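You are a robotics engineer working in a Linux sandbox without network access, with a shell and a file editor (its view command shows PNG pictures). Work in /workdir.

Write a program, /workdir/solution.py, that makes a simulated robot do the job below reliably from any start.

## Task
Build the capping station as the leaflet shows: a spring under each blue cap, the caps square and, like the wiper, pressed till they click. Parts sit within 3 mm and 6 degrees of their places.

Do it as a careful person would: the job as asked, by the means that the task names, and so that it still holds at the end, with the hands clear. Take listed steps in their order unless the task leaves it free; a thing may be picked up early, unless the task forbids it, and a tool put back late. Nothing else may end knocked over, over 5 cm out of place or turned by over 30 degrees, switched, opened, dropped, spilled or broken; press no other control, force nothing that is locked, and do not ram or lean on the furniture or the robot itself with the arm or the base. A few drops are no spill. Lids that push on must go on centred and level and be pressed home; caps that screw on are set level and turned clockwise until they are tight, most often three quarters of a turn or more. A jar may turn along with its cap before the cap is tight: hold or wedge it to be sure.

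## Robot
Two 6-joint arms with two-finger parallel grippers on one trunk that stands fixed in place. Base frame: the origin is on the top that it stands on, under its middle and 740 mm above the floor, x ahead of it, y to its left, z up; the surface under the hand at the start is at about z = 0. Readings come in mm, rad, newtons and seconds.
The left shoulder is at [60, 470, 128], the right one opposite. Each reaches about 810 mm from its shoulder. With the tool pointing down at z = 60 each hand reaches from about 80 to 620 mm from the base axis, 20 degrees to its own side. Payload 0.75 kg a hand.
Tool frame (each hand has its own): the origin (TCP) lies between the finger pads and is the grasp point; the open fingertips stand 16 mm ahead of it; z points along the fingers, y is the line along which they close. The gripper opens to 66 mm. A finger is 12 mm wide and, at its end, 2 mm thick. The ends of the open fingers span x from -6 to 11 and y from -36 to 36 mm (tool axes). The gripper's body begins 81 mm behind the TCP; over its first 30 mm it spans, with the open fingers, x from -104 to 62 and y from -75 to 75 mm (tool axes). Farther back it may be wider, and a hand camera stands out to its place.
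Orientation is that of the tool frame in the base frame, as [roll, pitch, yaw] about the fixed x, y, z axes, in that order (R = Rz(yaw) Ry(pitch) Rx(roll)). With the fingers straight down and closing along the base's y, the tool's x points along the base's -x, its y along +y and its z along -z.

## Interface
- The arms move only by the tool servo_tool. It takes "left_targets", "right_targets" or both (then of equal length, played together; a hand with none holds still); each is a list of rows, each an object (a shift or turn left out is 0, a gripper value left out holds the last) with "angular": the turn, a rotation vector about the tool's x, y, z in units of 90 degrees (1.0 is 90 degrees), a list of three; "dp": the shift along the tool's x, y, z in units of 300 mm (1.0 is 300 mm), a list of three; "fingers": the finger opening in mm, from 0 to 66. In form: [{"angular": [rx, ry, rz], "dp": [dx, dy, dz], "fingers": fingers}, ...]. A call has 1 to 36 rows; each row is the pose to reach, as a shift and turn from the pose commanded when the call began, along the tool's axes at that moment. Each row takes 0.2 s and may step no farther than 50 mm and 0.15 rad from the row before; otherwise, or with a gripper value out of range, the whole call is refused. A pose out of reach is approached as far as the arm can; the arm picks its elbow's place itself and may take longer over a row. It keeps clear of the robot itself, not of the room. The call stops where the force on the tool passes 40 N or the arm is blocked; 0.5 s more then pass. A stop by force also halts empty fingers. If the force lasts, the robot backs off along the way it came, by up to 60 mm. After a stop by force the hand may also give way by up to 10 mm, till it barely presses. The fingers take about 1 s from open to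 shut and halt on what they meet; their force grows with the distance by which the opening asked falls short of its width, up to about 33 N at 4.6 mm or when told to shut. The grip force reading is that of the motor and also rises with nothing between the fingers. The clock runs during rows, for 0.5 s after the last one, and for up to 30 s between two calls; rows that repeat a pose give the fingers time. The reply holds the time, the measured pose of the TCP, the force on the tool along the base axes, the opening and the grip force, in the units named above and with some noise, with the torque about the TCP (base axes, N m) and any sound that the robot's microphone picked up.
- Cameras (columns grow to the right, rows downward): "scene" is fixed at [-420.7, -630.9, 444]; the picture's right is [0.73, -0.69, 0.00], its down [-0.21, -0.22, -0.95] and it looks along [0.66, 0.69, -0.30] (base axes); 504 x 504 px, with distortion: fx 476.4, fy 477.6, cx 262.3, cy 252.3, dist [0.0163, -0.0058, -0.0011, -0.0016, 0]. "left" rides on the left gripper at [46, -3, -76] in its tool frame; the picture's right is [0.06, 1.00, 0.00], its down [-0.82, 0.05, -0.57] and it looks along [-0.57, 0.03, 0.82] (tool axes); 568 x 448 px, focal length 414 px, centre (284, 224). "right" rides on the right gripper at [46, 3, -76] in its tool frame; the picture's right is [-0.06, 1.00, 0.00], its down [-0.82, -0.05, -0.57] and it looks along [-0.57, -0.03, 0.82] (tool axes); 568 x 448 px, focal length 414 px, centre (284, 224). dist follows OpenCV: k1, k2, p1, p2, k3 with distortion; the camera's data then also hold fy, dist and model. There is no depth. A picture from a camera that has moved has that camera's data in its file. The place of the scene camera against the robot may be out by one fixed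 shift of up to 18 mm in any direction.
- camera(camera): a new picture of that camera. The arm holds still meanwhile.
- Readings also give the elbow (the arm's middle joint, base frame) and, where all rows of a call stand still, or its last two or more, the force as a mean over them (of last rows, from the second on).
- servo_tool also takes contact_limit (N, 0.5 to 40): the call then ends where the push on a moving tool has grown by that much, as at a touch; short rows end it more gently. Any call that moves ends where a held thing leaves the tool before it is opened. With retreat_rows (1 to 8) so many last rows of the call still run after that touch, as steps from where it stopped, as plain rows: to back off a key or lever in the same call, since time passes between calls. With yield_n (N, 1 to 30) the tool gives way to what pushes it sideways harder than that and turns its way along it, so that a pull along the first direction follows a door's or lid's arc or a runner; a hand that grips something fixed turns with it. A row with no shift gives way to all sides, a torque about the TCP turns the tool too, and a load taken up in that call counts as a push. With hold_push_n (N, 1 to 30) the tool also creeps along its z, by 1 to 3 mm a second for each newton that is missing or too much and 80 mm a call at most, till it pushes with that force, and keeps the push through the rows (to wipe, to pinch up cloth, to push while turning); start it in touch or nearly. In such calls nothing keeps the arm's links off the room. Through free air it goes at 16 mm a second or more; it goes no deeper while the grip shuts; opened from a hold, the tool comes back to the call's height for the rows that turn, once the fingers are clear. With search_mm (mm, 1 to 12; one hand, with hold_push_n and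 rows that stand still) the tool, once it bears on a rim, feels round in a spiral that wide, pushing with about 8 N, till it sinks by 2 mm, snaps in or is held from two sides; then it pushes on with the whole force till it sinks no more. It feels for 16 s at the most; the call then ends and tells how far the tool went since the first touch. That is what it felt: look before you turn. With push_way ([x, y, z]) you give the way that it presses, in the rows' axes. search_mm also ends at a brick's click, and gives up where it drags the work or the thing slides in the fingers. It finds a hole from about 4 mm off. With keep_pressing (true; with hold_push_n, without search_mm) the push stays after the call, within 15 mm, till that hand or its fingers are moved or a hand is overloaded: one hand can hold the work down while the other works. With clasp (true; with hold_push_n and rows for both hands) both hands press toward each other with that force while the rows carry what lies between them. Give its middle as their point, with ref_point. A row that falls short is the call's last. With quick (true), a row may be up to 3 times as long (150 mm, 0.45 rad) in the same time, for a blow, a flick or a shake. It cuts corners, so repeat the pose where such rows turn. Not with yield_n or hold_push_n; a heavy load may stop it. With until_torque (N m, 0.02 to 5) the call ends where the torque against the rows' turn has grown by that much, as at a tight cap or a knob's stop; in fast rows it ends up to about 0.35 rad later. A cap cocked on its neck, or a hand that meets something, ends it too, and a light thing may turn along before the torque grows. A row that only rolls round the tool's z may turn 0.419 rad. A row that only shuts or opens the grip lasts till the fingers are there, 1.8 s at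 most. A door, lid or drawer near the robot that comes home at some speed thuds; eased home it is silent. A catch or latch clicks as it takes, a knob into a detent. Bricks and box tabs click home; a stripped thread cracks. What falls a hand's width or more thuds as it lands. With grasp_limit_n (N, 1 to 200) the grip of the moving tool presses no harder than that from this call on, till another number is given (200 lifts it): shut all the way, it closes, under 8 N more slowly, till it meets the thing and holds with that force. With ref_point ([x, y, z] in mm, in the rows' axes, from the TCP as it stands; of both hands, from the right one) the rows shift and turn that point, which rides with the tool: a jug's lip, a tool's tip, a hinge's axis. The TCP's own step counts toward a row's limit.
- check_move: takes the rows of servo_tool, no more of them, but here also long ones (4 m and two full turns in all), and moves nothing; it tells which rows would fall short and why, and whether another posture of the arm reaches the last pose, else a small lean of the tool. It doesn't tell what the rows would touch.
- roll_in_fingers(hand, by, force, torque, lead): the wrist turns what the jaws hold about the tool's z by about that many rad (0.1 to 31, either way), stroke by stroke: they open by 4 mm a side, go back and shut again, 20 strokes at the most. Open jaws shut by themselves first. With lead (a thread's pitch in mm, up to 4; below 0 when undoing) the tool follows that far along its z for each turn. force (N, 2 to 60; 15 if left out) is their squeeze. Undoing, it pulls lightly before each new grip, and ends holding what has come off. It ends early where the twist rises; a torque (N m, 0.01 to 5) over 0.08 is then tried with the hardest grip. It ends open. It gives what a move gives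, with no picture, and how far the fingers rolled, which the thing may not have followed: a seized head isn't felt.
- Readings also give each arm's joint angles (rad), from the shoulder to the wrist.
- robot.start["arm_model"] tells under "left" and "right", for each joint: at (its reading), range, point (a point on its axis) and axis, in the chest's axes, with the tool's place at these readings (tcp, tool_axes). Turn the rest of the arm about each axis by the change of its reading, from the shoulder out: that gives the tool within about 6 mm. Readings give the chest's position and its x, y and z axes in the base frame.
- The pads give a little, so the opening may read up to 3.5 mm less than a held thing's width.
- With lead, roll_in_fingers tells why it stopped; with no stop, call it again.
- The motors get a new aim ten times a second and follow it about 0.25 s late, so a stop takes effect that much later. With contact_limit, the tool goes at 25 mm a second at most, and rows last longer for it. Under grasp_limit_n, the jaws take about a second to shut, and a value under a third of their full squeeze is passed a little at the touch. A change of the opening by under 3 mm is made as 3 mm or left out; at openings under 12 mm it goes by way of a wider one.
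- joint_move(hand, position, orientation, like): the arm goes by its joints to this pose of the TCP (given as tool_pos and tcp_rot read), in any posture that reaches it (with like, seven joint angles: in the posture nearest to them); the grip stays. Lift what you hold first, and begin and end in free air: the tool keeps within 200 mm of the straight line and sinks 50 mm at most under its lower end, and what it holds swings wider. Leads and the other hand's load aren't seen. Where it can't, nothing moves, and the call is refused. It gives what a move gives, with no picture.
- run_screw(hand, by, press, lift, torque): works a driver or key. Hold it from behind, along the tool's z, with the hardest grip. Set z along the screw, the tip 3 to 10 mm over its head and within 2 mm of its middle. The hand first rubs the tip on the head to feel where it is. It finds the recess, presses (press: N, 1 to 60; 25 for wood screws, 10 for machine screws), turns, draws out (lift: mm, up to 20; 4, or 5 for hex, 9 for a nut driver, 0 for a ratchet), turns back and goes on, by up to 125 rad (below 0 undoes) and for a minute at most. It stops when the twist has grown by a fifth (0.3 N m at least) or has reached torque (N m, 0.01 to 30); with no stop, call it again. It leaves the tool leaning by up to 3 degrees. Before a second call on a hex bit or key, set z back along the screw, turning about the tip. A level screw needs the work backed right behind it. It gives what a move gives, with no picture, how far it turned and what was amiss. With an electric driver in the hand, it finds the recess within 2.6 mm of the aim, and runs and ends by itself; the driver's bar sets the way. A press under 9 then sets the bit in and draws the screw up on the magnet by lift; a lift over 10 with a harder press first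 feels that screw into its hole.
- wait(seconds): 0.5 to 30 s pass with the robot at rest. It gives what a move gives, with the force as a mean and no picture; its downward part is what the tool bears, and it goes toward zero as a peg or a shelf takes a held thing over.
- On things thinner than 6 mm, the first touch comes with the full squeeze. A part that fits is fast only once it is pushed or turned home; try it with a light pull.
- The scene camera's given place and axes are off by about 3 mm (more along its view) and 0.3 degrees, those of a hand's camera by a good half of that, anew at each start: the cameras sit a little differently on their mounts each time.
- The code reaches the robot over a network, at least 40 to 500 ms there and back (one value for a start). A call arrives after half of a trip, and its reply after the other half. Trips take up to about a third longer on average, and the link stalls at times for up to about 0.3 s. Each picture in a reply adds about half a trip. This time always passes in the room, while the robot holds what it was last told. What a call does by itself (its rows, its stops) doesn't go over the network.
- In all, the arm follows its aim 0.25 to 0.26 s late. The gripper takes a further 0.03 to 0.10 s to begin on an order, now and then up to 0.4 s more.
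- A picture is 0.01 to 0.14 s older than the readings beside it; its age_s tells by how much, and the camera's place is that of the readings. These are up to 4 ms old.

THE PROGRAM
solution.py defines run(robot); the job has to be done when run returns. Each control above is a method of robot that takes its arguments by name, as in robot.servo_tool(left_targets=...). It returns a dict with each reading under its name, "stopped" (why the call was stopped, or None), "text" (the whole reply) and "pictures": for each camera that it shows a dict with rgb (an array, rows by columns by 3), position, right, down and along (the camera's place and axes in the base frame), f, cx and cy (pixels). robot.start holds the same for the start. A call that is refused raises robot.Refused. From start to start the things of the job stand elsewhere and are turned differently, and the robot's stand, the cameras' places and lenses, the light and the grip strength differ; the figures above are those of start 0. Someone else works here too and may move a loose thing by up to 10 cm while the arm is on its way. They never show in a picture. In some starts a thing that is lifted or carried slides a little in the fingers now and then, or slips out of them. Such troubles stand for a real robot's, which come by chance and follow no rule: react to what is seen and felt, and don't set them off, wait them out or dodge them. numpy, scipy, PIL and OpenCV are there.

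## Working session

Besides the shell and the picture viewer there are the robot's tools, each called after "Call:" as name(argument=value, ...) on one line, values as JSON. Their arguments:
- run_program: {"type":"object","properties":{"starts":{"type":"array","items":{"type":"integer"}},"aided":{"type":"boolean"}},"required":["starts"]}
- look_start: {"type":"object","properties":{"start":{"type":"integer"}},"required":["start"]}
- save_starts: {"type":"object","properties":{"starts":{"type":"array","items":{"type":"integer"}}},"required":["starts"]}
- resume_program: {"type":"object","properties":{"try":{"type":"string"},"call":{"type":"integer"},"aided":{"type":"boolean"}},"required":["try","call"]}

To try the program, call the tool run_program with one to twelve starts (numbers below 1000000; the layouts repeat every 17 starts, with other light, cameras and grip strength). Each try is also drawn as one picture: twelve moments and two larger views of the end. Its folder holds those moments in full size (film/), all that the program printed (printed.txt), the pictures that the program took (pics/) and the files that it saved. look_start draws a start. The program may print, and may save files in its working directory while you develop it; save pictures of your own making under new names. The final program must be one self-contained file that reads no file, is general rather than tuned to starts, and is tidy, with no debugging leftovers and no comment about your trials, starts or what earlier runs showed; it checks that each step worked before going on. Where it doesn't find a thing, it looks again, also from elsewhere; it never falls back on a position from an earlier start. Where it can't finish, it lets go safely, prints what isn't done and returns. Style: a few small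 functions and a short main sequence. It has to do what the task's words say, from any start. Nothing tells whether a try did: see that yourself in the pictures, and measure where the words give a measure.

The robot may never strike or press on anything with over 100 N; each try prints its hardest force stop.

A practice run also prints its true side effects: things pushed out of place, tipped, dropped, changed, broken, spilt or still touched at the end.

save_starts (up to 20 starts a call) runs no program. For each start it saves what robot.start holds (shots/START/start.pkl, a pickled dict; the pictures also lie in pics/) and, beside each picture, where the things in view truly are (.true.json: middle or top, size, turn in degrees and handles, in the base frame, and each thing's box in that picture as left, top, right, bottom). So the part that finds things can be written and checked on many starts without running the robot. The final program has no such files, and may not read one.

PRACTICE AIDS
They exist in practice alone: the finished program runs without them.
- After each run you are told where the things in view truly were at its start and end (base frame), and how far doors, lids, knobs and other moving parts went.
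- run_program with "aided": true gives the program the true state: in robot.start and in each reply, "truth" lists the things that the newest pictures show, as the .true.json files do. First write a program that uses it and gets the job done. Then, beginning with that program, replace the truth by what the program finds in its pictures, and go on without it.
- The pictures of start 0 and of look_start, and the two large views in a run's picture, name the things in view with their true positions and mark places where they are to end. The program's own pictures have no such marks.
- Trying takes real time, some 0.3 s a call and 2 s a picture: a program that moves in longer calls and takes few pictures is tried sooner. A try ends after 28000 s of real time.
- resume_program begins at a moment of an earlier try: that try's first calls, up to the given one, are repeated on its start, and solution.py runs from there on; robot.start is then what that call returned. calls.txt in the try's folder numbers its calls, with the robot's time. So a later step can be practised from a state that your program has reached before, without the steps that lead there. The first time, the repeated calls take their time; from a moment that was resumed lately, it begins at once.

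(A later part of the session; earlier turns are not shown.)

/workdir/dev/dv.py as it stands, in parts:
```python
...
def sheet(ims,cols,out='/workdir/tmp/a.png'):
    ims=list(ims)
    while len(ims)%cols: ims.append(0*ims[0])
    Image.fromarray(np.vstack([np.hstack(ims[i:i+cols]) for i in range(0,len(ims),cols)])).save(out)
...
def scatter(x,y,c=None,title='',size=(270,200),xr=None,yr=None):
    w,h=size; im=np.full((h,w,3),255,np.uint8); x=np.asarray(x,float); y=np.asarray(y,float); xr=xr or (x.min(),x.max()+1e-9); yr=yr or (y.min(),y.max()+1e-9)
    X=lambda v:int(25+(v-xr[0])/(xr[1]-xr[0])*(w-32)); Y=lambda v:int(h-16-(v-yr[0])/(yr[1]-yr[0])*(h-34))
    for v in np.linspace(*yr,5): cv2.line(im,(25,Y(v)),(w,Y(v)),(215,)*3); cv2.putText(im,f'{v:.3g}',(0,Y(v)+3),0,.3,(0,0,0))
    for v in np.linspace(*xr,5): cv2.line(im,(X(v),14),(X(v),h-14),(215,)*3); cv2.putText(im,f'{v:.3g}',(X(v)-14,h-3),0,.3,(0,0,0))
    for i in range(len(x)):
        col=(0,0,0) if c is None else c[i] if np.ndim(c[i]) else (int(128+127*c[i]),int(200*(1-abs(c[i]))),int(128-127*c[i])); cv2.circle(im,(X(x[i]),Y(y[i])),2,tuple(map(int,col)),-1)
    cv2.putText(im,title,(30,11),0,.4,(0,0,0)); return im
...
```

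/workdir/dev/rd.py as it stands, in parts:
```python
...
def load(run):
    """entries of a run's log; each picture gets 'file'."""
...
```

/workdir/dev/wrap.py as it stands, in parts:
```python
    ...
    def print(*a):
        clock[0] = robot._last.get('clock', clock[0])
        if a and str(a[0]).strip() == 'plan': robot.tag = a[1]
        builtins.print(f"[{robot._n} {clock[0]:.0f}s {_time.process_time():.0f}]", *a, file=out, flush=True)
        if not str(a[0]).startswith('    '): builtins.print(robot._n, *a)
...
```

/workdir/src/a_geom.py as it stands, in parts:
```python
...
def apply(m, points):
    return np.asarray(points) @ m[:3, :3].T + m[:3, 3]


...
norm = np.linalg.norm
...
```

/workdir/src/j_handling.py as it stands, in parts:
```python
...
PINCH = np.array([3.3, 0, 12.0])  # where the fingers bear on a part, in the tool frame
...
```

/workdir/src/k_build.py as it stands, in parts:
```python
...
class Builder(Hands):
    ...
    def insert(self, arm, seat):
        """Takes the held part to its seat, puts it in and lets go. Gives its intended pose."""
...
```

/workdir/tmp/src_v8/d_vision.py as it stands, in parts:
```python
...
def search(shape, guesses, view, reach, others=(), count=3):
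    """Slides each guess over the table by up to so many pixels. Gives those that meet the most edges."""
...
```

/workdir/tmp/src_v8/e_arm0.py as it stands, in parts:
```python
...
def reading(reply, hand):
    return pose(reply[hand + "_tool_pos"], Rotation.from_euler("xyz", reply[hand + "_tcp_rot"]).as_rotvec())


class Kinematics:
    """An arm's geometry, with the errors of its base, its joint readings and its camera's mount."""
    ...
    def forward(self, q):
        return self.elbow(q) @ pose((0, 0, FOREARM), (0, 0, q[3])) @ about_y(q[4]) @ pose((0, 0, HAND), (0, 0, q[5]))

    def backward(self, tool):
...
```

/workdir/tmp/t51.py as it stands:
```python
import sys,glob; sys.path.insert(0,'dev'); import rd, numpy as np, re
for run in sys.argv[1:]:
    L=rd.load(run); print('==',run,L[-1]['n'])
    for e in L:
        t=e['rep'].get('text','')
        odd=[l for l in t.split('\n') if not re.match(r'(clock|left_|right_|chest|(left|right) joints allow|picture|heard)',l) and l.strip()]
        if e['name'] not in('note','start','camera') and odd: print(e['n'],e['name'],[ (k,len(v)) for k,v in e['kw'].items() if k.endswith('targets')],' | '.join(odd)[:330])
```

View /workdir/runs/027_start13/film.png

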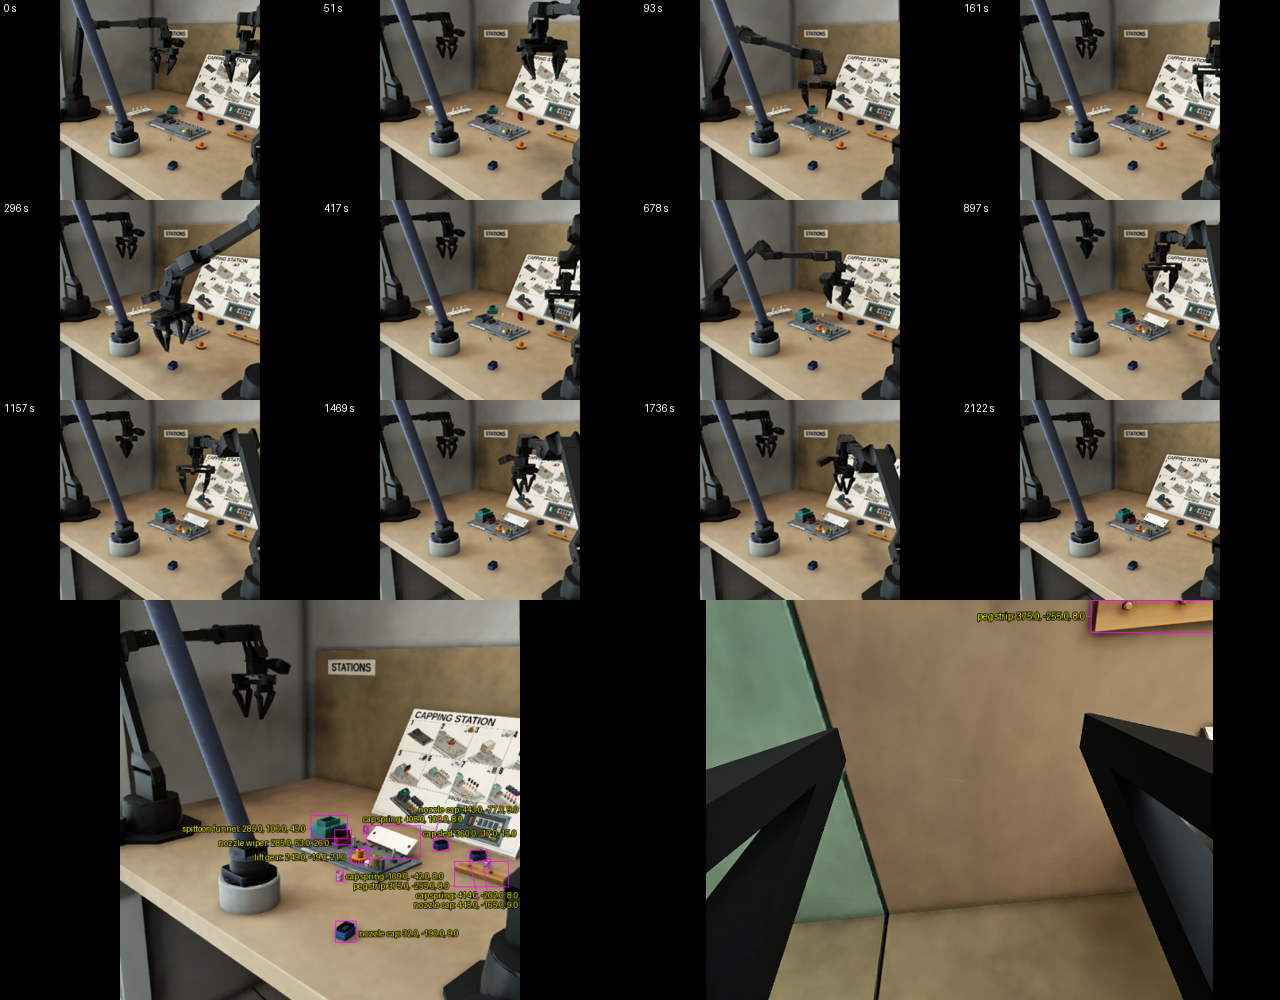

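```bash
cd /workdir; awk -F'[[ ]' '$2>=205 && $2<=245' runs/027_start10/debug.txt | cut -c1-190; echo; awk -F'[[ ]' '$2>=372 && $2<=440' runs/027_start6/debug.txt | grep -v settle | cut -c1-190; echo;  awk -F'[[ ]' '$2>=534 && $2<=625' runs/027_start4/debug.txt | grep -v settle | cut -c1-190
```

```text
[208 554s 61]     check 0.98 [-0.06 -0.32  0.27  0.    0.31 -0.37]
[208 554s 62]     plan wiper True left [436.47  31.63   0.3 ] 40 58 2.6 0
[211 554s 62]     see wiper 0.86 [ 0.06  0.35 -0.32 -0.15 -0.02 -0.11]
[212 575s 62]     settle [-1.26  1.45 -8.98] [-1.96  9.85 11.13  5.11 -6.75 -5.01] [ 0.48  4.62 -1.02  0.26  1.24 -2.15]
[213 578s 62]     settle [ 0.15  0.16 -1.19] [ 0.59  2.01  0.1  -0.6  -0.81 -0.26] [ 1.26  0.68 -5.47 -1.78  3.93 -0.14]
[214 578s 63]     see wiper 0.83 [ 0.1   0.12 -0.29 -0.03 -0.04 -0.12]
[220 593s 63]     at grasp [-1.03 -1.23  9.29  0.17 -0.01 -0.1 ] opening 33.1
[223 599s 63] Trying again: the fingers missed the wiper
[232 599s 65]     inspected wiper 0.85 [437.39  30.66  16.25] [ 0. -0.  1.] 2
[232 599s 65]     found True at [438.55  29.21  10.  ]
[232 599s 65]     plan wiper True left [437.39  30.66   0.3 ] 12 30 4.3 0
[235 599s 65]     see wiper 0.63 [-0.11  0.52  0.33 -0.48 -0.01 -0.09]
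[236 633s 66]     settle [-0.03  0.11 -1.53] [ 0.11  4.06 -2.71 -0.1   1.69 -0.66] [ 1.26  0.68 -5.47 -1.78  3.93 -0.14]
[237 633s 66]     see wiper 0.58 [-0.49 -0.45  0.8  -0.45  0.04 -0.09]
[238 637s 67]     settle [-0.63  0.09 -2.12] [-0.37  7.26 -6.89 -0.99  6.58 -0.79] [ 1.26  0.68 -5.47 -1.78  3.93 -0.14]
[239 637s 67]     see wiper 0.61 [ 0.48  0.07 -0.22 -0.18  0.04  0.12]
[243 647s 67]     at grasp [-1.04 -1.    2.58  0.55  0.06  0.01] opening 10.7

[372 980s 123]     SLIP spring [276.33 -56.38  98.56] [ -3.79 -29.36  98.56]
[372 980s 123] Trying again: spring dropped on purpose
[381 980s 125]     inspected spring 0.73 [168.64 -44.23   6.08] [-1.  0.  0.] 2
[381 980s 125]     found True at [169.22 -43.63  10.  ]
[381 980s 126]     plan spring True right [ 488.92 -208.97    0.  ] 12 30 2.0 0
[384 980s 126]     see spring 0.52 [ 1.27 -0.82 -0.03 -0.03  0.03  0.22]
[387 1011s 127]     see spring 0.53 [-1.1   0.77 -0.11  0.06 -0.01 -0.77]
[390 1017s 127]     at grasp [-0.06  0.58 -0.48 -0.04 -0.29 -0.09] opening 10.8
[393 1017s 127]     station 0.84 [-0.17 -0.59  0.37 -0.04 -0.02 -0.04]
[397 1036s 127]     down 18.5 [-0.59  0.57 18.1 ] 0.7 False
[398 1038s 127]     down 14.0 [ 0.23  0.11 14.19] 1.6 False
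[399 1040s 127]     down 9.5 [0.3  0.06 9.4 ] 1.7 False
[400 1042s 127]     down 5.0 [-0.15  0.17  5.39] 0.3 False
[401 1044s 127]     down -3 [ 0.01 -0.    0.09] 11.1 False
[407 1044s 127]     check 0.75 [-0.33  0.   -0.48  0.02  1.24 -0.29]
[407 1044s 138]     plan spring False right [175.24 -48.19   6.08] 15 33 32.5 0
[409 1044s 138]     see spring 0.56 [ 0.04  0.69  0.13  1.85 -0.02 -0.  ]
[411 1069s 139]     see spring 0.58 [ 0.15  0.12 -0.34  1.2  -0.01  0.  ]
[414 1075s 140]     at grasp [-0.71 -0.47  0.49  0.   -0.15 -0.11] opening 14.6
[419 1088s 142] Trying again: the spring is not between the fingers
[430 1088s 143]     inspected spring 0.69 [121.3   30.23   6.08] [-1. -0.  0.] 2
[432 1088s 144]     inspected spring 0.72 [120.74  30.43   6.08] [-1.  0.  0.] 3
[432 1088s 144]     found True at [123.06  31.42  10.  ]
[432 1088s 155]     plan spring False right [113.72  33.58   6.08] 12 30 6.8 45
[437 1088s 158]     see spring 0.56 [ 0.43  0.33  0.84  2.99 -0.02 -0.  ]
[440 1164s 158]     see spring 0.66 [ 0.56 -0.04 -1.76 -0.73 -0.01 -0.  ]

[534 1589s 148]     SLIP cap [ 401.86 -315.51   72.77] [ 132.54 -339.55   72.77]
[534 1589s 148] Trying again: cap dropped on purpose
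[544 1589s 150]     inspected cap 0.87 [ 442.2  -306.15    8.8 ] [0. 1. 0.] 2
[544 1589s 150]     found True at [ 447.7  -304.47   10.  ]
[544 1589s 150]     plan cap True right [ 310.94 -335.79    0.  ] 28 46 1.4 0
[547 1589s 150]     see cap 0.9 [ 0.23  0.03  0.55  0.01 -0.01 -0.15]
[549 1626s 151]     see cap 0.95 [ 0.47 -0.   -0.06  0.12 -0.01  0.12]
[553 1636s 152]     at grasp [-0.57  2.31 -0.74 -0.5  -0.06 -0.39] opening 27.5
[556 1636s 153]     in hand 0.79 [ 1.68 -0.09  0.04 -0.24 -0.45  0.18] 0.57 27.5
[556 1636s 153]     station 0.72 [-0.25 -0.21 -0.35  0.01 -0.01 -0.35]
[560 1660s 153]     down 3.5 [-0.23 -0.18  3.2 ] 1.7 False
[561 1662s 153]     down -0.5 [-0.47 -1.03  2.35] 9.3 False
[562 1662s 153]     in hand 0.85 [-0.17  0.08  0.37  0.06  0.1  -0.03] 0.83 27.5
[563 1666s 153]     press 14 [284.78  21.82  66.39] -1.6 True
[568 1666s 153]     check 0.91 [-0.56 -0.4   1.13 -0.04 -0.12  0.  ]
[568 1666s 154]     plan cap True right [ 433.64 -261.6     0.  ] 28 46 1.5 0
[570 1666s 154]     see cap 0.98 [ 0.19 -0.11  0.62 -0.18 -0.01 -0.17]
[575 1694s 154]     see cap 0.95 [ 0.06  0.13  0.17 -0.17 -0.02 -0.09]
[578 1702s 155]     at grasp [ 0.78  0.94  1.68 -0.35  0.11 -0.12] opening 27.5
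[581 1702s 156]     in hand 0.89 [-0.21 -0.06  0.42 -0.2   0.04  0.49] 0.86 27.5
[581 1702s 156]     station 0.75 [ 0.01 -0.03  0.08 -0.    0.05 -0.23]
[585 1726s 156]     down 3.5 [0.18 0.75 2.93] 1.2 False
[586 1728s 156]     down -0.5 [-0.27 -0.19  1.5 ] 9.4 False
[587 1728s 157]     in hand 0.83 [-0.01  0.03  0.01  0.03 -0.1   0.06] 0.83 27.5
[588 1732s 157]     press 14 [284.08  -3.54  68.71] -2.2 True
[593 1732s 157]     check 0.98 [ 0.25  0.79  0.61 -0.12  0.42  0.28]
[593 1732s 160]     plan cap False right [ 45.23 -72.8    0.  ] 18 36 4.8 30
[595 1732s 160]     see cap 0.88 [ 0.13  0.25  0.47  0.04 -0.06 -0.1 ]
[598 1758s 160]     see cap 0.86 [-0.34 -0.66 -0.39 -0.02 -0.08  0.08]
[599 1762s 161] Trying again: a pose was out of reach
[602 1768s 163]     plan cap False right [ 45.02 -73.21   0.08] 18 36 4.9 33
[606 1768s 163]     see cap 0.91 [-0.67  0.14  0.38 -0.02 -0.1  -0.12]
[609 1790s 164]     see cap 0.87 [ 0.59  0.14  0.34 -0.    0.1   0.14]
[612 1799s 165]     at grasp [-0.92  0.71  0.18 -0.07  0.02  0.04] opening 17.2
[615 1799s 166]     in hand 0.97 [-0.05 -0.02  0.88  0.11  1.91 -0.02] 0.88 17.2
```

```bash
cd /workdir; export OMP_NUM_THREADS=1; cat tmp/t50.py; python tmp/t50.py 027_start10 213 222 | cut -c1-330; echo; python tmp/t50.py 027_start6 412 421 | cut -c1-330; echo; python tmp/t50.py 027_start4 597 601 | cut -c1-420; python tmp/t51.py 027_start{0,2,3,4,5,6,8,10,12} | cut -c1-260 | tail -40
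```

```text
import sys; sys.path.insert(0,'dev'); import rd, numpy as np, re
L=rd.load(sys.argv[1]); a,b=int(sys.argv[2]),int(sys.argv[3])
for e in L:
    if a<=e['n']<=b and e['name']!='note':
        kw={k:(len(v) if isinstance(v,list) and k.endswith('targets') else v) for k,v in e['kw'].items()}
        t=e['rep'].get('text','')
        print(e['n'],e['name'],kw, e['rep'].get('stopped')); 
        if e['name']!='camera': print('    ',t[:int(sys.argv[4]) if len(sys.argv)>4 else 600].replace('\n',' | '))
213 camera {'camera': 'left'} None
214 servo_tool {'left_targets': 17, 'contact_limit': 15} None
     clock: 582.7 | left_tool_pos: [437.3, 29.3, 27.7] | left_tcp_rot: [3.107, -0.003, 0.16] | left_wrist_force: [1.2, -1.7, 1.9] | left_moment: [0.09, -0.01, 0.03] | left_opening: 57.4 | left_finger_force: 0.1 | left_joint angles: [0.857, 0.927, 0.0, 0.754, 0.016, 1.429, -2.126] | left_elbow: [240.0, 262.0, 260.9] | right_tool_
215 servo_tool {'left_targets': 10} None
     clock: 585.3 | left_tool_pos: [438.1, 28.5, 33.2] | left_tcp_rot: [3.103, -0.007, 0.16] | left_wrist_force: [0.5, 0.1, 0.6] | left_moment: [0.02, 0.03, 0.01] | left_opening: 57.4 | left_finger_force: 0.0 | left_joint angles: [0.857, 0.925, 0.0, 0.738, 0.014, 1.442, -2.126] | left_elbow: [240.0, 262.0, 260.9] | right_tool_po
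216 servo_tool {'left_targets': 10} None
     clock: 587.9 | left_tool_pos: [437.2, 29.4, 26.4] | left_tcp_rot: [3.107, -0.005, 0.161] | left_wrist_force: [1.6, -1.6, 0.1] | left_moment: [0.0, 0.05, -0.01] | left_opening: 57.4 | left_finger_force: 0.1 | left_joint angles: [0.857, 0.927, 0.0, 0.759, 0.014, 1.422, -2.126] | left_elbow: [240.0, 262.0, 260.9] | right_tool_
217 servo_tool {'left_targets': 9} None
     clock: 590.3 | left_tool_pos: [438.5, 28.2, 36.0] | left_tcp_rot: [3.103, -0.007, 0.161] | left_wrist_force: [-1.8, 2.3, -0.5] | left_moment: [0.0, -0.04, 0.0] | left_opening: 57.4 | left_finger_force: 0.1 | left_joint angles: [0.857, 0.925, 0.0, 0.73, 0.014, 1.449, -2.126] | left_elbow: [240.0, 262.0, 260.9] | right_tool_p
218 servo_tool {'left_targets': 2} None
     clock: 591.3 | left_tool_pos: [437.1, 28.8, 36.8] | left_tcp_rot: [3.107, -0.002, 0.16] | left_wrist_force: [-4.4, 5.6, -0.3] | left_moment: [0.0, -0.03, 0.03] | left_opening: 57.4 | left_finger_force: 0.1 | left_joint angles: [0.857, 0.925, 0.0, 0.73, 0.016, 1.457, -2.126] | left_elbow: [240.0, 262.0, 260.9] | right_tool_p
219 servo_tool {'left_targets': 1, 'grasp_limit_n': 200} None
     clock: 593.0 | left_tool_pos: [438.7, 27.4, 39.8] | left_tcp_rot: [3.1, -0.007, 0.16] | left_wrist_force: [1.8, -2.7, 5.0] | left_mean force: [-0.47, 0.36, 3.17] | left_moment: [0.19, 0.11, 0.02] | left_opening: 33.1 | left_finger_force: 32.0 | left_joint angles: [0.857, 0.925, 0.0, 0.719, 0.016, 1.457, -2.126] | left_elbow
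220 servo_tool {'left_targets': 3} None
     clock: 594.2 | left_tool_pos: [438.3, 27.9, 41.6] | left_tcp_rot: [3.102, -0.005, 0.16] | left_wrist_force: [-5.0, 5.5, -1.5] | left_moment: [-0.05, -0.03, 0.01] | left_opening: 33.1 | left_finger_force: 32.6 | left_joint angles: [0.857, 0.923, 0.0, 0.716, 0.016, 1.466, -2.126] | left_elbow: [240.0, 262.0, 260.9] | right_to
221 servo_tool {'left_targets': 1, 'grasp_limit_n': 200} None
     clock: 595.2 | left_tool_pos: [438.4, 27.8, 41.7] | left_tcp_rot: [3.102, -0.005, 0.16] | left_wrist_force: [-2.3, 1.3, 0.0] | left_mean force: [-2.98, 3.46, -0.39] | left_moment: [0.01, 0.0, 0.01] | left_opening: 47.3 | left_finger_force: 0.0 | left_joint angles: [0.857, 0.923, 0.0, 0.714, 0.016, 1.466, -2.126] | left_elbo
222 servo_tool {'left_targets': 14} None
     clock: 598.6 | left_tool_pos: [437.9, 28.2, 87.5] | left_tcp_rot: [3.098, -0.009, 0.157] | left_wrist_force: [-4.8, 8.1, -1.4] | left_moment: [-0.05, -0.05, -0.01] | left_opening: 47.3 | left_finger_force: 0.1 | left_joint angles: [0.857, 0.915, 0.0, 0.578, 0.016, 1.607, -2.126] | left_elbow: [239.0, 262.9, 264.0] | right_t

412 servo_tool {'right_targets': 4} None
     clock: 1073.9 | left_tool_pos: [362.5, 471.5, 265.0] | left_tcp_rot: [3.138, 0.021, 3.141] | left_wrist_force: [-0.2, 0.5, 1.0] | left_moment: [0.02, -0.02, 0.02] | left_opening: 0.0 | left_finger_force: 23.6 | left_joint angles: [-0.003, -0.195, 0.0, 1.663, -0.003, 1.655, -0.005] | left_elbow: [60.1, 470.0, 434.1] | right_
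413 servo_tool {'right_targets': 1, 'grasp_limit_n': 200} None
     clock: 1075.1 | left_tool_pos: [362.5, 471.5, 265.0] | left_tcp_rot: [3.138, 0.021, 3.141] | left_wrist_force: [0.1, -0.7, -0.3] | left_mean force: [0.04, 0.11, 0.06] | left_moment: [-0.01, 0.03, 0.01] | left_opening: 0.0 | left_finger_force: 23.6 | left_joint angles: [-0.003, -0.195, 0.0, 1.663, -0.003, 1.655, -0.005] | le
414 servo_tool {'right_targets': 15} None
     clock: 1078.7 | left_tool_pos: [362.5, 471.5, 265.0] | left_tcp_rot: [3.138, 0.021, 3.141] | left_wrist_force: [0.2, 0.5, 0.5] | left_moment: [-0.04, 0.03, 0.04] | left_opening: 0.0 | left_finger_force: 23.5 | left_joint angles: [-0.003, -0.195, 0.0, 1.663, -0.003, 1.655, -0.005] | left_elbow: [60.1, 470.0, 434.1] | right_t
415 servo_tool {'right_targets': 9} None
     clock: 1082.6 | left_tool_pos: [362.5, 471.5, 265.0] | left_tcp_rot: [3.138, 0.021, 3.141] | left_wrist_force: [0.0, 0.2, -0.3] | left_moment: [-0.01, 0.01, 0.02] | left_opening: 0.0 | left_finger_force: 23.2 | left_joint angles: [-0.003, -0.195, 0.0, 1.663, -0.003, 1.655, -0.005] | left_elbow: [60.1, 470.0, 434.1] | right_
416 camera {'camera': 'right'} None
417 servo_tool {'right_targets': 27, 'contact_limit': 8} stopped in row 17 (right hand): the held thing left the tool; the commanded pose is now the measured one
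     clock: 1086.4 | left_tool_pos: [362.5, 471.5, 265.0] | left_tcp_rot: [3.138, 0.021, 3.14] | left_wrist_force: [0.4, -0.2, 1.0] | left_moment: [0.0, 0.0, 0.0] | left_opening: 0.0 | left_finger_force: 23.4 | left_joint angles: [-0.003, -0.195, 0.0, 1.663, -0.003, 1.655, -0.005] | left_elbow: [60.1, 470.0, 434.1] | right_tool_
418 servo_tool {'right_targets': 6} None
     clock: 1088.2 | left_tool_pos: [362.5, 471.5, 265.0] | left_tcp_rot: [3.138, 0.021, 3.14] | left_wrist_force: [0.1, -1.1, 0.4] | left_moment: [0.0, 0.0, 0.05] | left_opening: 0.0 | left_finger_force: 23.4 | left_joint angles: [-0.003, -0.195, 0.0, 1.663, -0.003, 1.655, -0.005] | left_elbow: [60.1, 470.0, 434.1] | right_tool
419 servo_tool {'left_targets': 3} None
     clock: 1089.4 | left_tool_pos: [361.8, 471.7, 264.8] | left_tcp_rot: [3.138, 0.018, -3.14] | left_wrist_force: [2.4, 0.0, 0.9] | left_moment: [-0.03, -0.08, -0.09] | left_opening: 0.0 | left_finger_force: 22.9 | left_joint angles: [-0.003, -0.195, 0.0, 1.663, -0.003, 1.656, -0.003] | left_elbow: [60.1, 470.0, 434.1] | right
420 servo_tool {'right_targets': 2} None
     clock: 1090.4 | left_tool_pos: [361.7, 471.7, 264.9] | left_tcp_rot: [3.138, 0.018, -3.14] | left_wrist_force: [3.3, 0.9, 1.0] | left_moment: [-0.03, -0.03, -0.04] | left_opening: 0.0 | left_finger_force: 23.2 | left_joint angles: [-0.003, -0.195, 0.0, 1.663, -0.003, 1.656, -0.003] | left_elbow: [60.1, 470.0, 434.1] | right
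421 servo_tool {'right_targets': 12} None
     clock: 1093.4 | left_tool_pos: [361.5, 471.7, 264.9] | left_tcp_rot: [3.136, 0.018, -3.14] | left_wrist_force: [2.7, -0.2, 0.7] | left_moment: [-0.01, -0.02, -0.03] | left_opening: 0.0 | left_finger_force: 23.7 | left_joint angles: [-0.003, -0.197, 0.0, 1.665, -0.003, 1.658, -0.002] | left_elbow: [60.1, 470.0, 434.1] | righ

597 camera {'camera': 'right'} None
598 servo_tool {'right_targets': 16, 'contact_limit': 15} None
     clock: 1761.8 | left_tool_pos: [362.0, 471.7, 267.3] | left_tcp_rot: [3.138, 0.022, -3.135] | left_wrist_force: [0.6, 0.0, 0.2] | left_moment: [-0.02, 0.0, -0.01] | left_opening: 66.0 | left_finger_force: 0.0 | left_joint angles: [-0.003, -0.197, 0.0, 1.658, -0.003, 1.66, 0.003] | left_elbow: [60.1, 470.0, 434.0] | right_tool_pos: [52.3, -62.0, 28.2] | right_tcp_rot: [-3.083, 0.504, 0.009] | right_wrist_force: [
599 servo_tool {'left_targets': 3} None
     clock: 1763.3 | left_tool_pos: [361.7, 472.2, 267.3] | left_tcp_rot: [3.138, 0.021, -3.136] | left_wrist_force: [4.6, -0.2, 1.4] | left_moment: [0.0, -0.01, 0.07] | left_opening: 66.0 | left_finger_force: 0.1 | left_joint angles: [-0.005, -0.197, 0.0, 1.658, -0.003, 1.662, 0.0] | left_elbow: [59.0, 469.9, 434.0] | right_tool_pos: [52.2, -62.2, 28.0] | right_tcp_rot: [-3.084, 0.505, 0.009] | right_wrist_force: [1
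600 servo_tool {'right_targets': 4} None
     clock: 1765.0 | left_tool_pos: [361.5, 472.3, 267.1] | left_tcp_rot: [3.138, 0.021, -3.136] | left_wrist_force: [2.5, 0.1, 1.9] | left_moment: [-0.01, -0.05, 0.04] | left_opening: 66.0 | left_finger_force: 0.2 | left_joint angles: [-0.005, -0.199, 0.0, 1.66, -0.003, 1.662, 0.0] | left_elbow: [59.0, 469.9, 434.0] | right_tool_pos: [52.2, -63.7, 27.8] | right_tcp_rot: [-3.089, 0.504, 0.01] | right_wrist_force: [0.
601 servo_tool {'right_targets': 13} None
     clock: 1768.4 | left_tool_pos: [361.1, 472.5, 266.9] | left_tcp_rot: [3.138, 0.019, -3.135] | left_wrist_force: [3.0, -0.7, 1.6] | left_moment: [0.02, -0.05, 0.06] | left_opening: 66.0 | left_finger_force: 0.1 | left_joint angles: [-0.005, -0.199, 0.0, 1.66, -0.003, 1.662, 0.0] | left_elbow: [59.0, 469.9, 434.0] | right_tool_pos: [52.4, -63.7, 64.4] | right_tcp_rot: [-3.084, 0.503, 0.018] | right_wrist_force: [-
== 027_start0 558
== 027_start2 675
606 servo_tool [('right_targets', 25)] stopped in row 25 (right hand): the force on the tool changed by as much as was asked; the commanded pose now lies on the row's line, as far along as the tool got
== 027_start3 557
== 027_start4 746
598 servo_tool [('right_targets', 16)] right hand out of reach, approached as far as the arm can: row 11 (row 11: the arm would meet the robot's body; short by 3.0 mm and 0.0 rad)
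== 027_start5 565
== 027_start6 767
417 servo_tool [('right_targets', 27)] stopped in row 17 (right hand): the held thing left the tool; the commanded pose is now the measured one
652 servo_tool [('right_targets', 26)] stopped in row 25 (right hand): the force on the tool changed by as much as was asked; the commanded pose now lies on the row's line, as far along as the tool got
== 027_start8 642
== 027_start10 735
295 servo_tool [('left_targets', 26)] stopped in row 26 (left hand): the force on the tool changed by as much as was asked; the commanded pose now lies on the row's line, as far along as the tool got
324 servo_tool [('left_targets', 26)] stopped in row 26 (left hand): the force on the tool changed by as much as was asked; the commanded pose now lies on the row's line, as far along as the tool got
519 servo_tool [('right_targets', 26)] stopped in row 26 (right hand): the force on the tool changed by as much as was asked; the commanded pose now lies on the row's line, as far along as the tool got
== 027_start12 661
```

```bash
cd /workdir; export OMP_NUM_THREADS=1; cat > tmp/t69.py <<'E'
# heights during the approach to each grasp
import sys,re,glob; sys.path.insert(0,'dev'); from dv import *
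rows=[]
for d in sorted(glob.glob('runs/02[5-9]_*')+glob.glob('runs/03*')):
    run=d[5:]
    if len(sys.argv)>1 and not run.startswith(sys.argv[1]): continue
    L={e['n']:e for e in rd.load(run) if e['name']!='note'}
    for line in open(d+'/debug.txt'):
        if ' plan ' in line: w=line.split('plan')[1].split(); kind,hand,tilt=w[0],w[2],int(w[-1])
        if 'at grasp' in line:
            n=int(line[1:].split()[0])-1; miss=np.array(re.search(r'grasp \[(.*?)\]',line)[1].split(),float)
            k=n
            while L[k]['kw'].get('contact_limit')!=15: k-=1
            end=reading(L[n]['rep'],hand); goal=apply(end,PINCH+miss[:3])
            P=[apply(reading(L[i]['rep'],hand),PINCH)-goal for i in range(k,n+1)]
            rows.append((run,kind,tilt,np.array(P),norm(goal[:2]-(60,470 if hand=='left' else -470)),miss))
first=np.array([r[3][0,2] for r in rows]); last=np.array([r[3][-1,2] for r in rows]); rel=np.array([r[3][-2,2]-r[3][-3,2] for r in rows]); clo=np.array([r[3][-1,2]-r[3][-2,2] for r in rows])
q=(0,1,5,25,50,75,95,99,100)
print(len(rows)); print('first',np.percentile(first,q)); print('relax',np.percentile(rel,q)); print('close',np.percentile(clo,q)); print('last',np.percentile(last,q))
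print('lateral x,y',np.percentile([abs(r[5][0]) for r in rows],q),np.percentile([abs(r[5][1]) for r in rows],q))
for r in rows:
    if abs(r[3][-1,2])>2.6 or len(r[3])>4: print(r[0],r[1],r[2],round(r[4]),r[3][:,2])
E
python tmp/t69.py 025; python tmp/t69.py 027
```

```text
156
first [-6.4  -3.64 -2.04 -0.46  0.37  0.89  1.44  2.02  2.74]
relax [-1.82 -1.43 -0.89 -0.29 -0.1   0.11  1.02  2.96  4.51]
close [-0.71 -0.29 -0.05  0.1   0.2   0.3   0.68  1.82  2.69]
last [-3.4  -3.24 -1.86 -0.62  0.32  1.09  2.06  2.71  3.96]
lateral x,y [0.01 0.03 0.1  0.32 0.54 1.13 2.17 2.79 2.94] [0.01 0.03 0.1  0.34 0.6  1.05 1.95 2.5  2.5 ]
025_start206 cap 0 536 [1.26 3.75 3.96]
025_start213 pad 0 547 [-2.78 -3.28 -3.28]
025_start214 wiper 0 583 [-3.58 -4.9  -3.4 ]
025_start217 cap 0 550 [-3.72 -3.5  -3.2 ]
025_start219 funnel 15 187 [1.02 2.6  2.9 ]
183
first [-4.63 -2.89 -1.67 -0.52  0.22  0.8   1.55  2.06  2.35]
relax [-1.28 -0.93 -0.52 -0.22 -0.    0.22  1.12  2.83  5.32]
close [-0.76 -0.31 -0.11  0.1   0.2   0.29  0.87  2.02  3.02]
last [-1.99 -1.47 -1.04 -0.26  0.42  1.03  2.4   3.14  9.34]
lateral x,y [0.   0.   0.06 0.34 0.71 1.05 1.95 3.99 4.41] [0.   0.02 0.12 0.35 0.62 1.13 1.99 2.69 2.91]
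027_start0 spring 0 549 [-4.63 -1.55 -1.06 -0.84 -0.87]
027_start10 wiper 0 583 [-2.78  2.74 -4.07  5.54  6.32  9.34]
027_start10 wiper 0 585 [-2.7   1.49  2.7   2.61]
027_start10 wiper 0 584 [-2.28  2.33 -2.78 -0.18 -1.28  0.01]
027_start12 spring 0 569 [0.24 2.95 2.83]
027_start13 wiper 0 581 [-0.53  2.86  2.79]
027_start4 spring 0 587 [-0.6   4.72  4.55]
027_start5 pad 0 237 [1.24 2.53 2.83]
027_start6 cap 15 164 [1.16 2.08 2.73]
```

```bash
cd /workdir; export OMP_NUM_THREADS=1; cat > tmp/t70.py <<'E'
# after relaxing before a grasp: joint torques (from the force reading) against the adapted sag
import sys,re,glob; sys.path.insert(0,'dev'); from dv import *
rows=[]
for d in sorted(glob.glob('runs/02[5-9]_*')+glob.glob('runs/03*')):
    run=d[5:]; LL=rd.load(run); L={e['n']:e for e in LL if e['name']!='note'}; K={h:Kinematics(LL[0]['rep'],h) for h in('left','right')}
    for line in open(d+'/debug.txt'):
        if ' plan ' in line: w=line.split('plan')[1].split(); kind,hand,tilt=w[0],w[2],int(w[-1])
        if ' settle ' in line: sag=np.array(re.findall(r'\[(.*?)\]',line)[3].split(),float)
        if 'at grasp' in line:
            n=int(line[1:].split()[0])-1; r=L[n-1]['rep']; k=K[hand]; q=k.backward(reading(r,hand)); q0=k.backward(reading(L[n-2]['rep'],hand)); q1=k.backward(reading(L[n]['rep'],hand))
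            W=np.r_[r[hand+'_wrist_force'],1000*np.array(r[hand+'_moment'])]; T=k.forward(q)
            J=np.array([np.r_[(k.forward(q+1e-5*a)-T)[:3,3],Rotation.from_matrix(k.forward(q+1e-5*a)[:3,:3]@T[:3,:3].T).as_rotvec()]/1e-5 for a in np.eye(6)])
            rows.append((sag,-J@W/260,(q-q0)*1000,(q1-q)*1000,norm(T[:2,3]-k.shoulder[:2]),run,hand))
sag,tau,m0,m1,far=(np.array([r[i] for r in rows]) for i in range(5))
ims=[]
for j in range(3):
    ok=abs(m0[:,j])<1; A=np.c_[sag[:,j],np.ones(len(sag)),(far-400)/100][ok]; c=np.linalg.lstsq(A,tau[ok,j],rcond=None)[0]; print(j,c,np.std(tau[ok,j]-A@c),np.std(tau[ok,j]),np.std((tau-sag)[ok,j]),np.std(sag[:,j]))
    ims+=[scatter(sag[:,j],tau[:,j],title=f'j{j} tau v sag'),scatter(far,(sag-tau)[:,j],title='true centre v reach'),scatter(tau[:,j]+m0[:,j],m0[:,j]+m1[:,j],title='move v lead'),scatter(far,sag[:,j],title='sag v reach')]
sheet(ims,4)
E
python tmp/t70.py
```

```text
0 [ 0.04  0.02 -0.02] 0.8337752824376768 0.8366109666651567 1.71246360696217 1.5512299906980138
1 [ 0.12 -1.18  0.28] 1.2841773398896277 1.3104480832354388 2.41708086371535 2.2467731919407603
2 [ 0.25 -1.21 -0.29] 1.8952804325900343 2.027389110015358 2.466876766816554 2.379426621972168
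```

View /workdir/tmp/a.png

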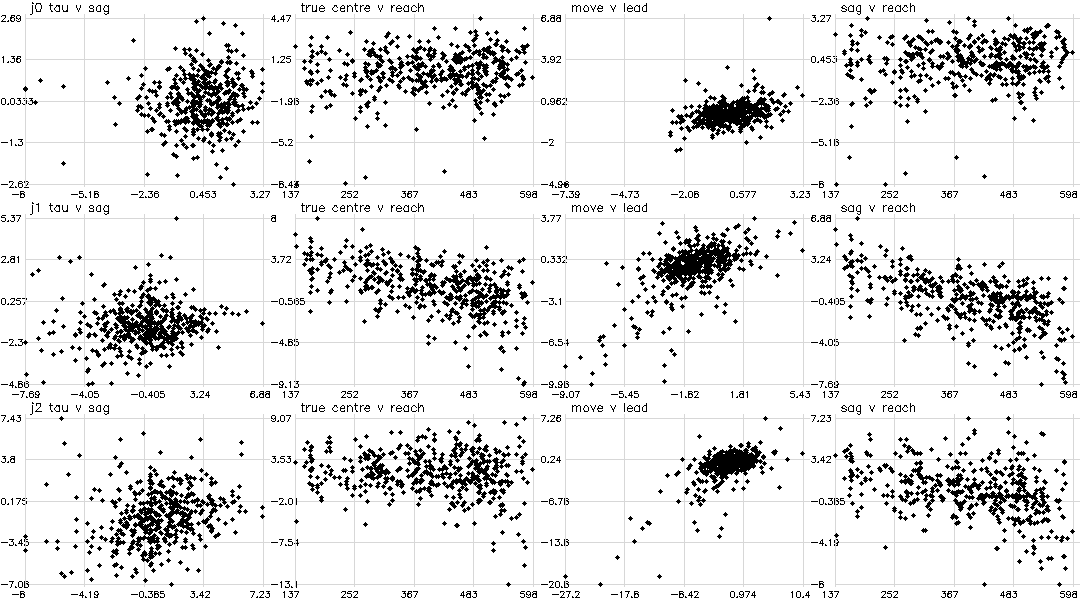

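```bash
cd /workdir; export OMP_NUM_THREADS=1; cat >> tmp/t70.py <<'E'
for j in (1,2):
    for a,b in zip(range(-8,8,2),range(-6,10,2)):
        k=(sag[:,j]>=a)&(sag[:,j]<b); m=(m0+m1)[k,j]
        if k.sum(): print(j,a,b,k.sum(),np.percentile(m,(0,10,50,90,100)),'far',far[k].mean().round(), 'tau',tau[k,j].mean().round(1))
for i in np.nonzero((abs(m0+m1)[:,1:3]>5).any(1))[0]: print(rows[i][5:],round(far[i]),sag[i,1:3],m0[i,1:3],m1[i,1:3])
E
python tmp/t70.py
```

```text
0 [ 0.04  0.02 -0.02] 0.8337752824376768 0.8366109666651567 1.71246360696217 1.5512299906980138
1 [ 0.12 -1.18  0.28] 1.2841773398896277 1.3104480832354388 2.41708086371535 2.2467731919407603
2 [ 0.25 -1.21 -0.29] 1.8952804325900343 2.027389110015358 2.466876766816554 2.379426621972168
1 -8 -6 9 [-1.85 -1.76 -0.43  1.26  2.49] far 538.0 tau -1.7
1 -6 -4 21 [-2.7  -1.62 -0.14  1.25  2.52] far 492.0 tau -0.9
1 -4 -2 63 [-6.16 -0.77  0.28  1.77  3.38] far 465.0 tau -1.7
1 -2 0 151 [-9.98 -1.22  0.07  1.65  3.77] far 435.0 tau -1.2
1 0 2 174 [-9.76 -2.32 -0.11  1.43  3.  ] far 380.0 tau -1.1
1 2 4 46 [-8.54 -5.75 -0.96  0.69  1.18] far 263.0 tau -1.0
1 4 6 8 [-7.6  -5.94 -3.84 -2.1  -0.83] far 192.0 tau -0.8
1 6 8 1 [-3.53 -3.53 -3.53 -3.53 -3.53] far 181.0 tau -1.1
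2 -8 -6 4 [-13.66 -13.42 -12.14  -4.47  -1.48] far 529.0 tau -2.2
2 -6 -4 14 [-16.37 -11.39  -4.29   0.96   1.19] far 498.0 tau -1.1
2 -4 -2 39 [-20.82  -7.3   -0.95   0.45   2.02] far 490.0 tau -2.5
2 -2 0 112 [-11.46  -3.55  -0.55   1.34   1.93] far 426.0 tau -1.6
2 0 2 186 [-19.53  -2.19  -0.3    1.03   3.14] far 390.0 tau -1.1
2 2 4 88 [-6.27 -1.82 -0.13  1.34  5.46] far 359.0 tau -0.7
2 4 6 27 [-1.95 -1.17 -0.35  1.66  7.26] far 328.0 tau 0.0
2 6 8 3 [0.04 0.32 1.45 1.46 1.46] far 425.0 tau -0.8
('025_start206', 'right') 557 [-1.42 -5.68] [-0.38 -8.03] [ 0.68 -2.36]
('025_start206', 'left') 182 [ 3.12 -1.31] [-1.95 -1.16] [-3.78  0.42]
('025_start206', 'right') 535 [-0.63 -5.91] [  3.72 -15.55] [ 0.05 -0.82]
('025_start207', 'right') 547 [-1.6  -2.11] [0.16 1.82] [  0.78 -10.87]
('025_start210', 'left') 461 [ 0.85 -0.13] [ 2.1  -6.23] [-0.23 -0.53]
('025_start212', 'right') 522 [ 1.22 -4.54] [ -0.62 -10.89] [0.51 0.48]
('025_start212', 'right') 529 [-1.54 -2.33] [-1.25 -3.06] [ 1.95 -4.22]
('025_start213', 'right') 168 [5.36 4.74] [-6.08  0.27] [-1.51 -0.18]
('025_start213', 'right') 205 [1.71 5.68] [-2.86 -1.32] [-6.9   0.42]
('025_start217', 'left') 578 [-0.57 -3.74] [ -0.12 -14.82] [ 3.44 -6.  ]
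('025_start217', 'right') 550 [ 0.25 -1.3 ] [ 0.28 -1.09] [ 1.6  -4.16]
('025_start218', 'left') 232 [0.66 0.13] [-5.05  1.5 ] [-1.32 -0.76]
('025_start218', 'left') 484 [-4.76  5.5 ] [-2.01  7.1 ] [-0.7   0.16]
('025_start219', 'left') 189 [3.08 0.18] [-8.76 -0.  ] [ 0.23 -1.3 ]
('025_start219', 'right') 584 [-7.6   1.25] [ 0.99 -9.31] [  1.5  -10.22]
('025_start219', 'right') 204 [-1.77  5.73] [-5.77  0.52] [-0.99 -1.45]
('025_start219', 'right') 200 [-0.39  3.85] [-4.24  0.68] [-0.92 -0.07]
('025_start220', 'left') 201 [2.2  2.82] [-3.83 -1.04] [-2.27  1.21]
('026_start1', 'right') 565 [-4.28 -3.72] [ 1.68 -6.19] [ 0.61 -1.19]
('026_start11', 'left') 167 [-1.83  3.95] [-7.18 -0.44] [-1.89  0.96]
('026_start11', 'left') 501 [-1.83  3.95] [0.82 4.72] [-0.63  0.74]
('026_start217', 'left') 168 [0.01 2.27] [-3.9  -0.28] [-1.4  -0.89]
('026_start217', 'left') 578 [-6.71  0.66] [-3.03 -2.79] [ 1.3  -3.85]
('026_start217', 'left') 299 [-3.45  0.81] [-5.12  0.58] [-1.04 -0.86]
('026_start219', 'right') 536 [ 1.6 -6.6] [  2.87 -11.49] [-0.06  0.05]
('026_start219', 'right') 583 [ 1.6 -6.6] [ 0.72 -4.43] [ 0.92 -8.41]
('026_start219', 'right') 206 [0.79 1.59] [-3.98  0.1 ] [-2.85  0.43]
('026_start219', 'right') 199 [2.37 4.04] [-1.67  1.19] [-6.8  -0.33]
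('026_start4', 'left') 181 [0.52 1.86] [-6.57 -0.45] [-1.8  -0.42]
('026_start8', 'left') 567 [-6.55  2.41] [ 0.24 -4.13] [ 0.59 -2.15]
('026_start9', 'left') 266 [-1.1   1.38] [-0.08  0.14] [-5.53 -0.22]
('027_start0', 'left') 571 [-2.8  -1.11] [ 0.94 -5.65] [-1.39  0.44]
('027_start0', 'right') 549 [-0.71 -2.13] [ 1.15 -2.25] [ 1.15 -2.78]
('027_start0', 'right') 513 [-2.96 -2.14] [-0.21 -3.87] [ 1.   -3.06]
('027_start10', 'left') 189 [ 4.62 -1.02] [-4.68 -0.73] [-0.55 -0.92]
('027_start10', 'left') 580 [ 0.68 -5.47] [-1.49  0.07] [  1.07 -11.89]
('027_start12', 'left') 197 [2.49 1.48] [-3.69  0.22] [-2.07 -0.5 ]
('027_start12', 'right') 572 [-0.25 -8.  ] [  1.5  -12.01] [ 1.07 -1.65]
('027_start13', 'left') 166 [2.94 0.72] [-1.38  0.02] [-5.84  0.46]
('027_start13', 'left') 577 [-3.18 -1.83] [ -0.12 -11.1 ] [-0.52  1.3 ]
('027_start2', 'right') 451 [ 0.22 -4.71] [ 0.41 -4.09] [ 0.58 -1.72]
('027_start3', 'right') 548 [-2.46 -0.87] [ 1.07 -7.77] [ 0.67 -2.78]
('027_start4', 'left') 181 [2.08 2.46] [-3.9   0.56] [-1.53  0.29]
('027_start4', 'right') 586 [-2.93 -3.87] [  2.69 -22.84] [-1.18  3.32]
('027_start5', 'left') 239 [-0.19  1.03] [-5.64  0.22] [-0.42 -0.87]
('027_start5', 'left') 209 [-0.28  2.22] [-7.38 -1.23] [-0.39 -0.55]
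('027_start6', 'left') 538 [-2.91 -0.8 ] [ 3.66 -5.02] [-0.29 -0.11]
('027_start6', 'right') 503 [ 1.42 -2.27] [ 0.88 -2.61] [ 1.88 -2.8 ]
('027_start6', 'right') 170 [0.7  1.83] [-1.38 -1.91] [-6.18  0.91]
('027_start8', 'left') 566 [-5.45 -0.34] [ 0.35 -0.31] [  0.9  -11.16]
('027_start8', 'right') 167 [-0.91  3.35] [-6.24  1.54] [-3.74 -1.05]
('027_start8', 'right') 276 [0.78 0.39] [-0.38  0.35] [-4.97 -0.93]
```

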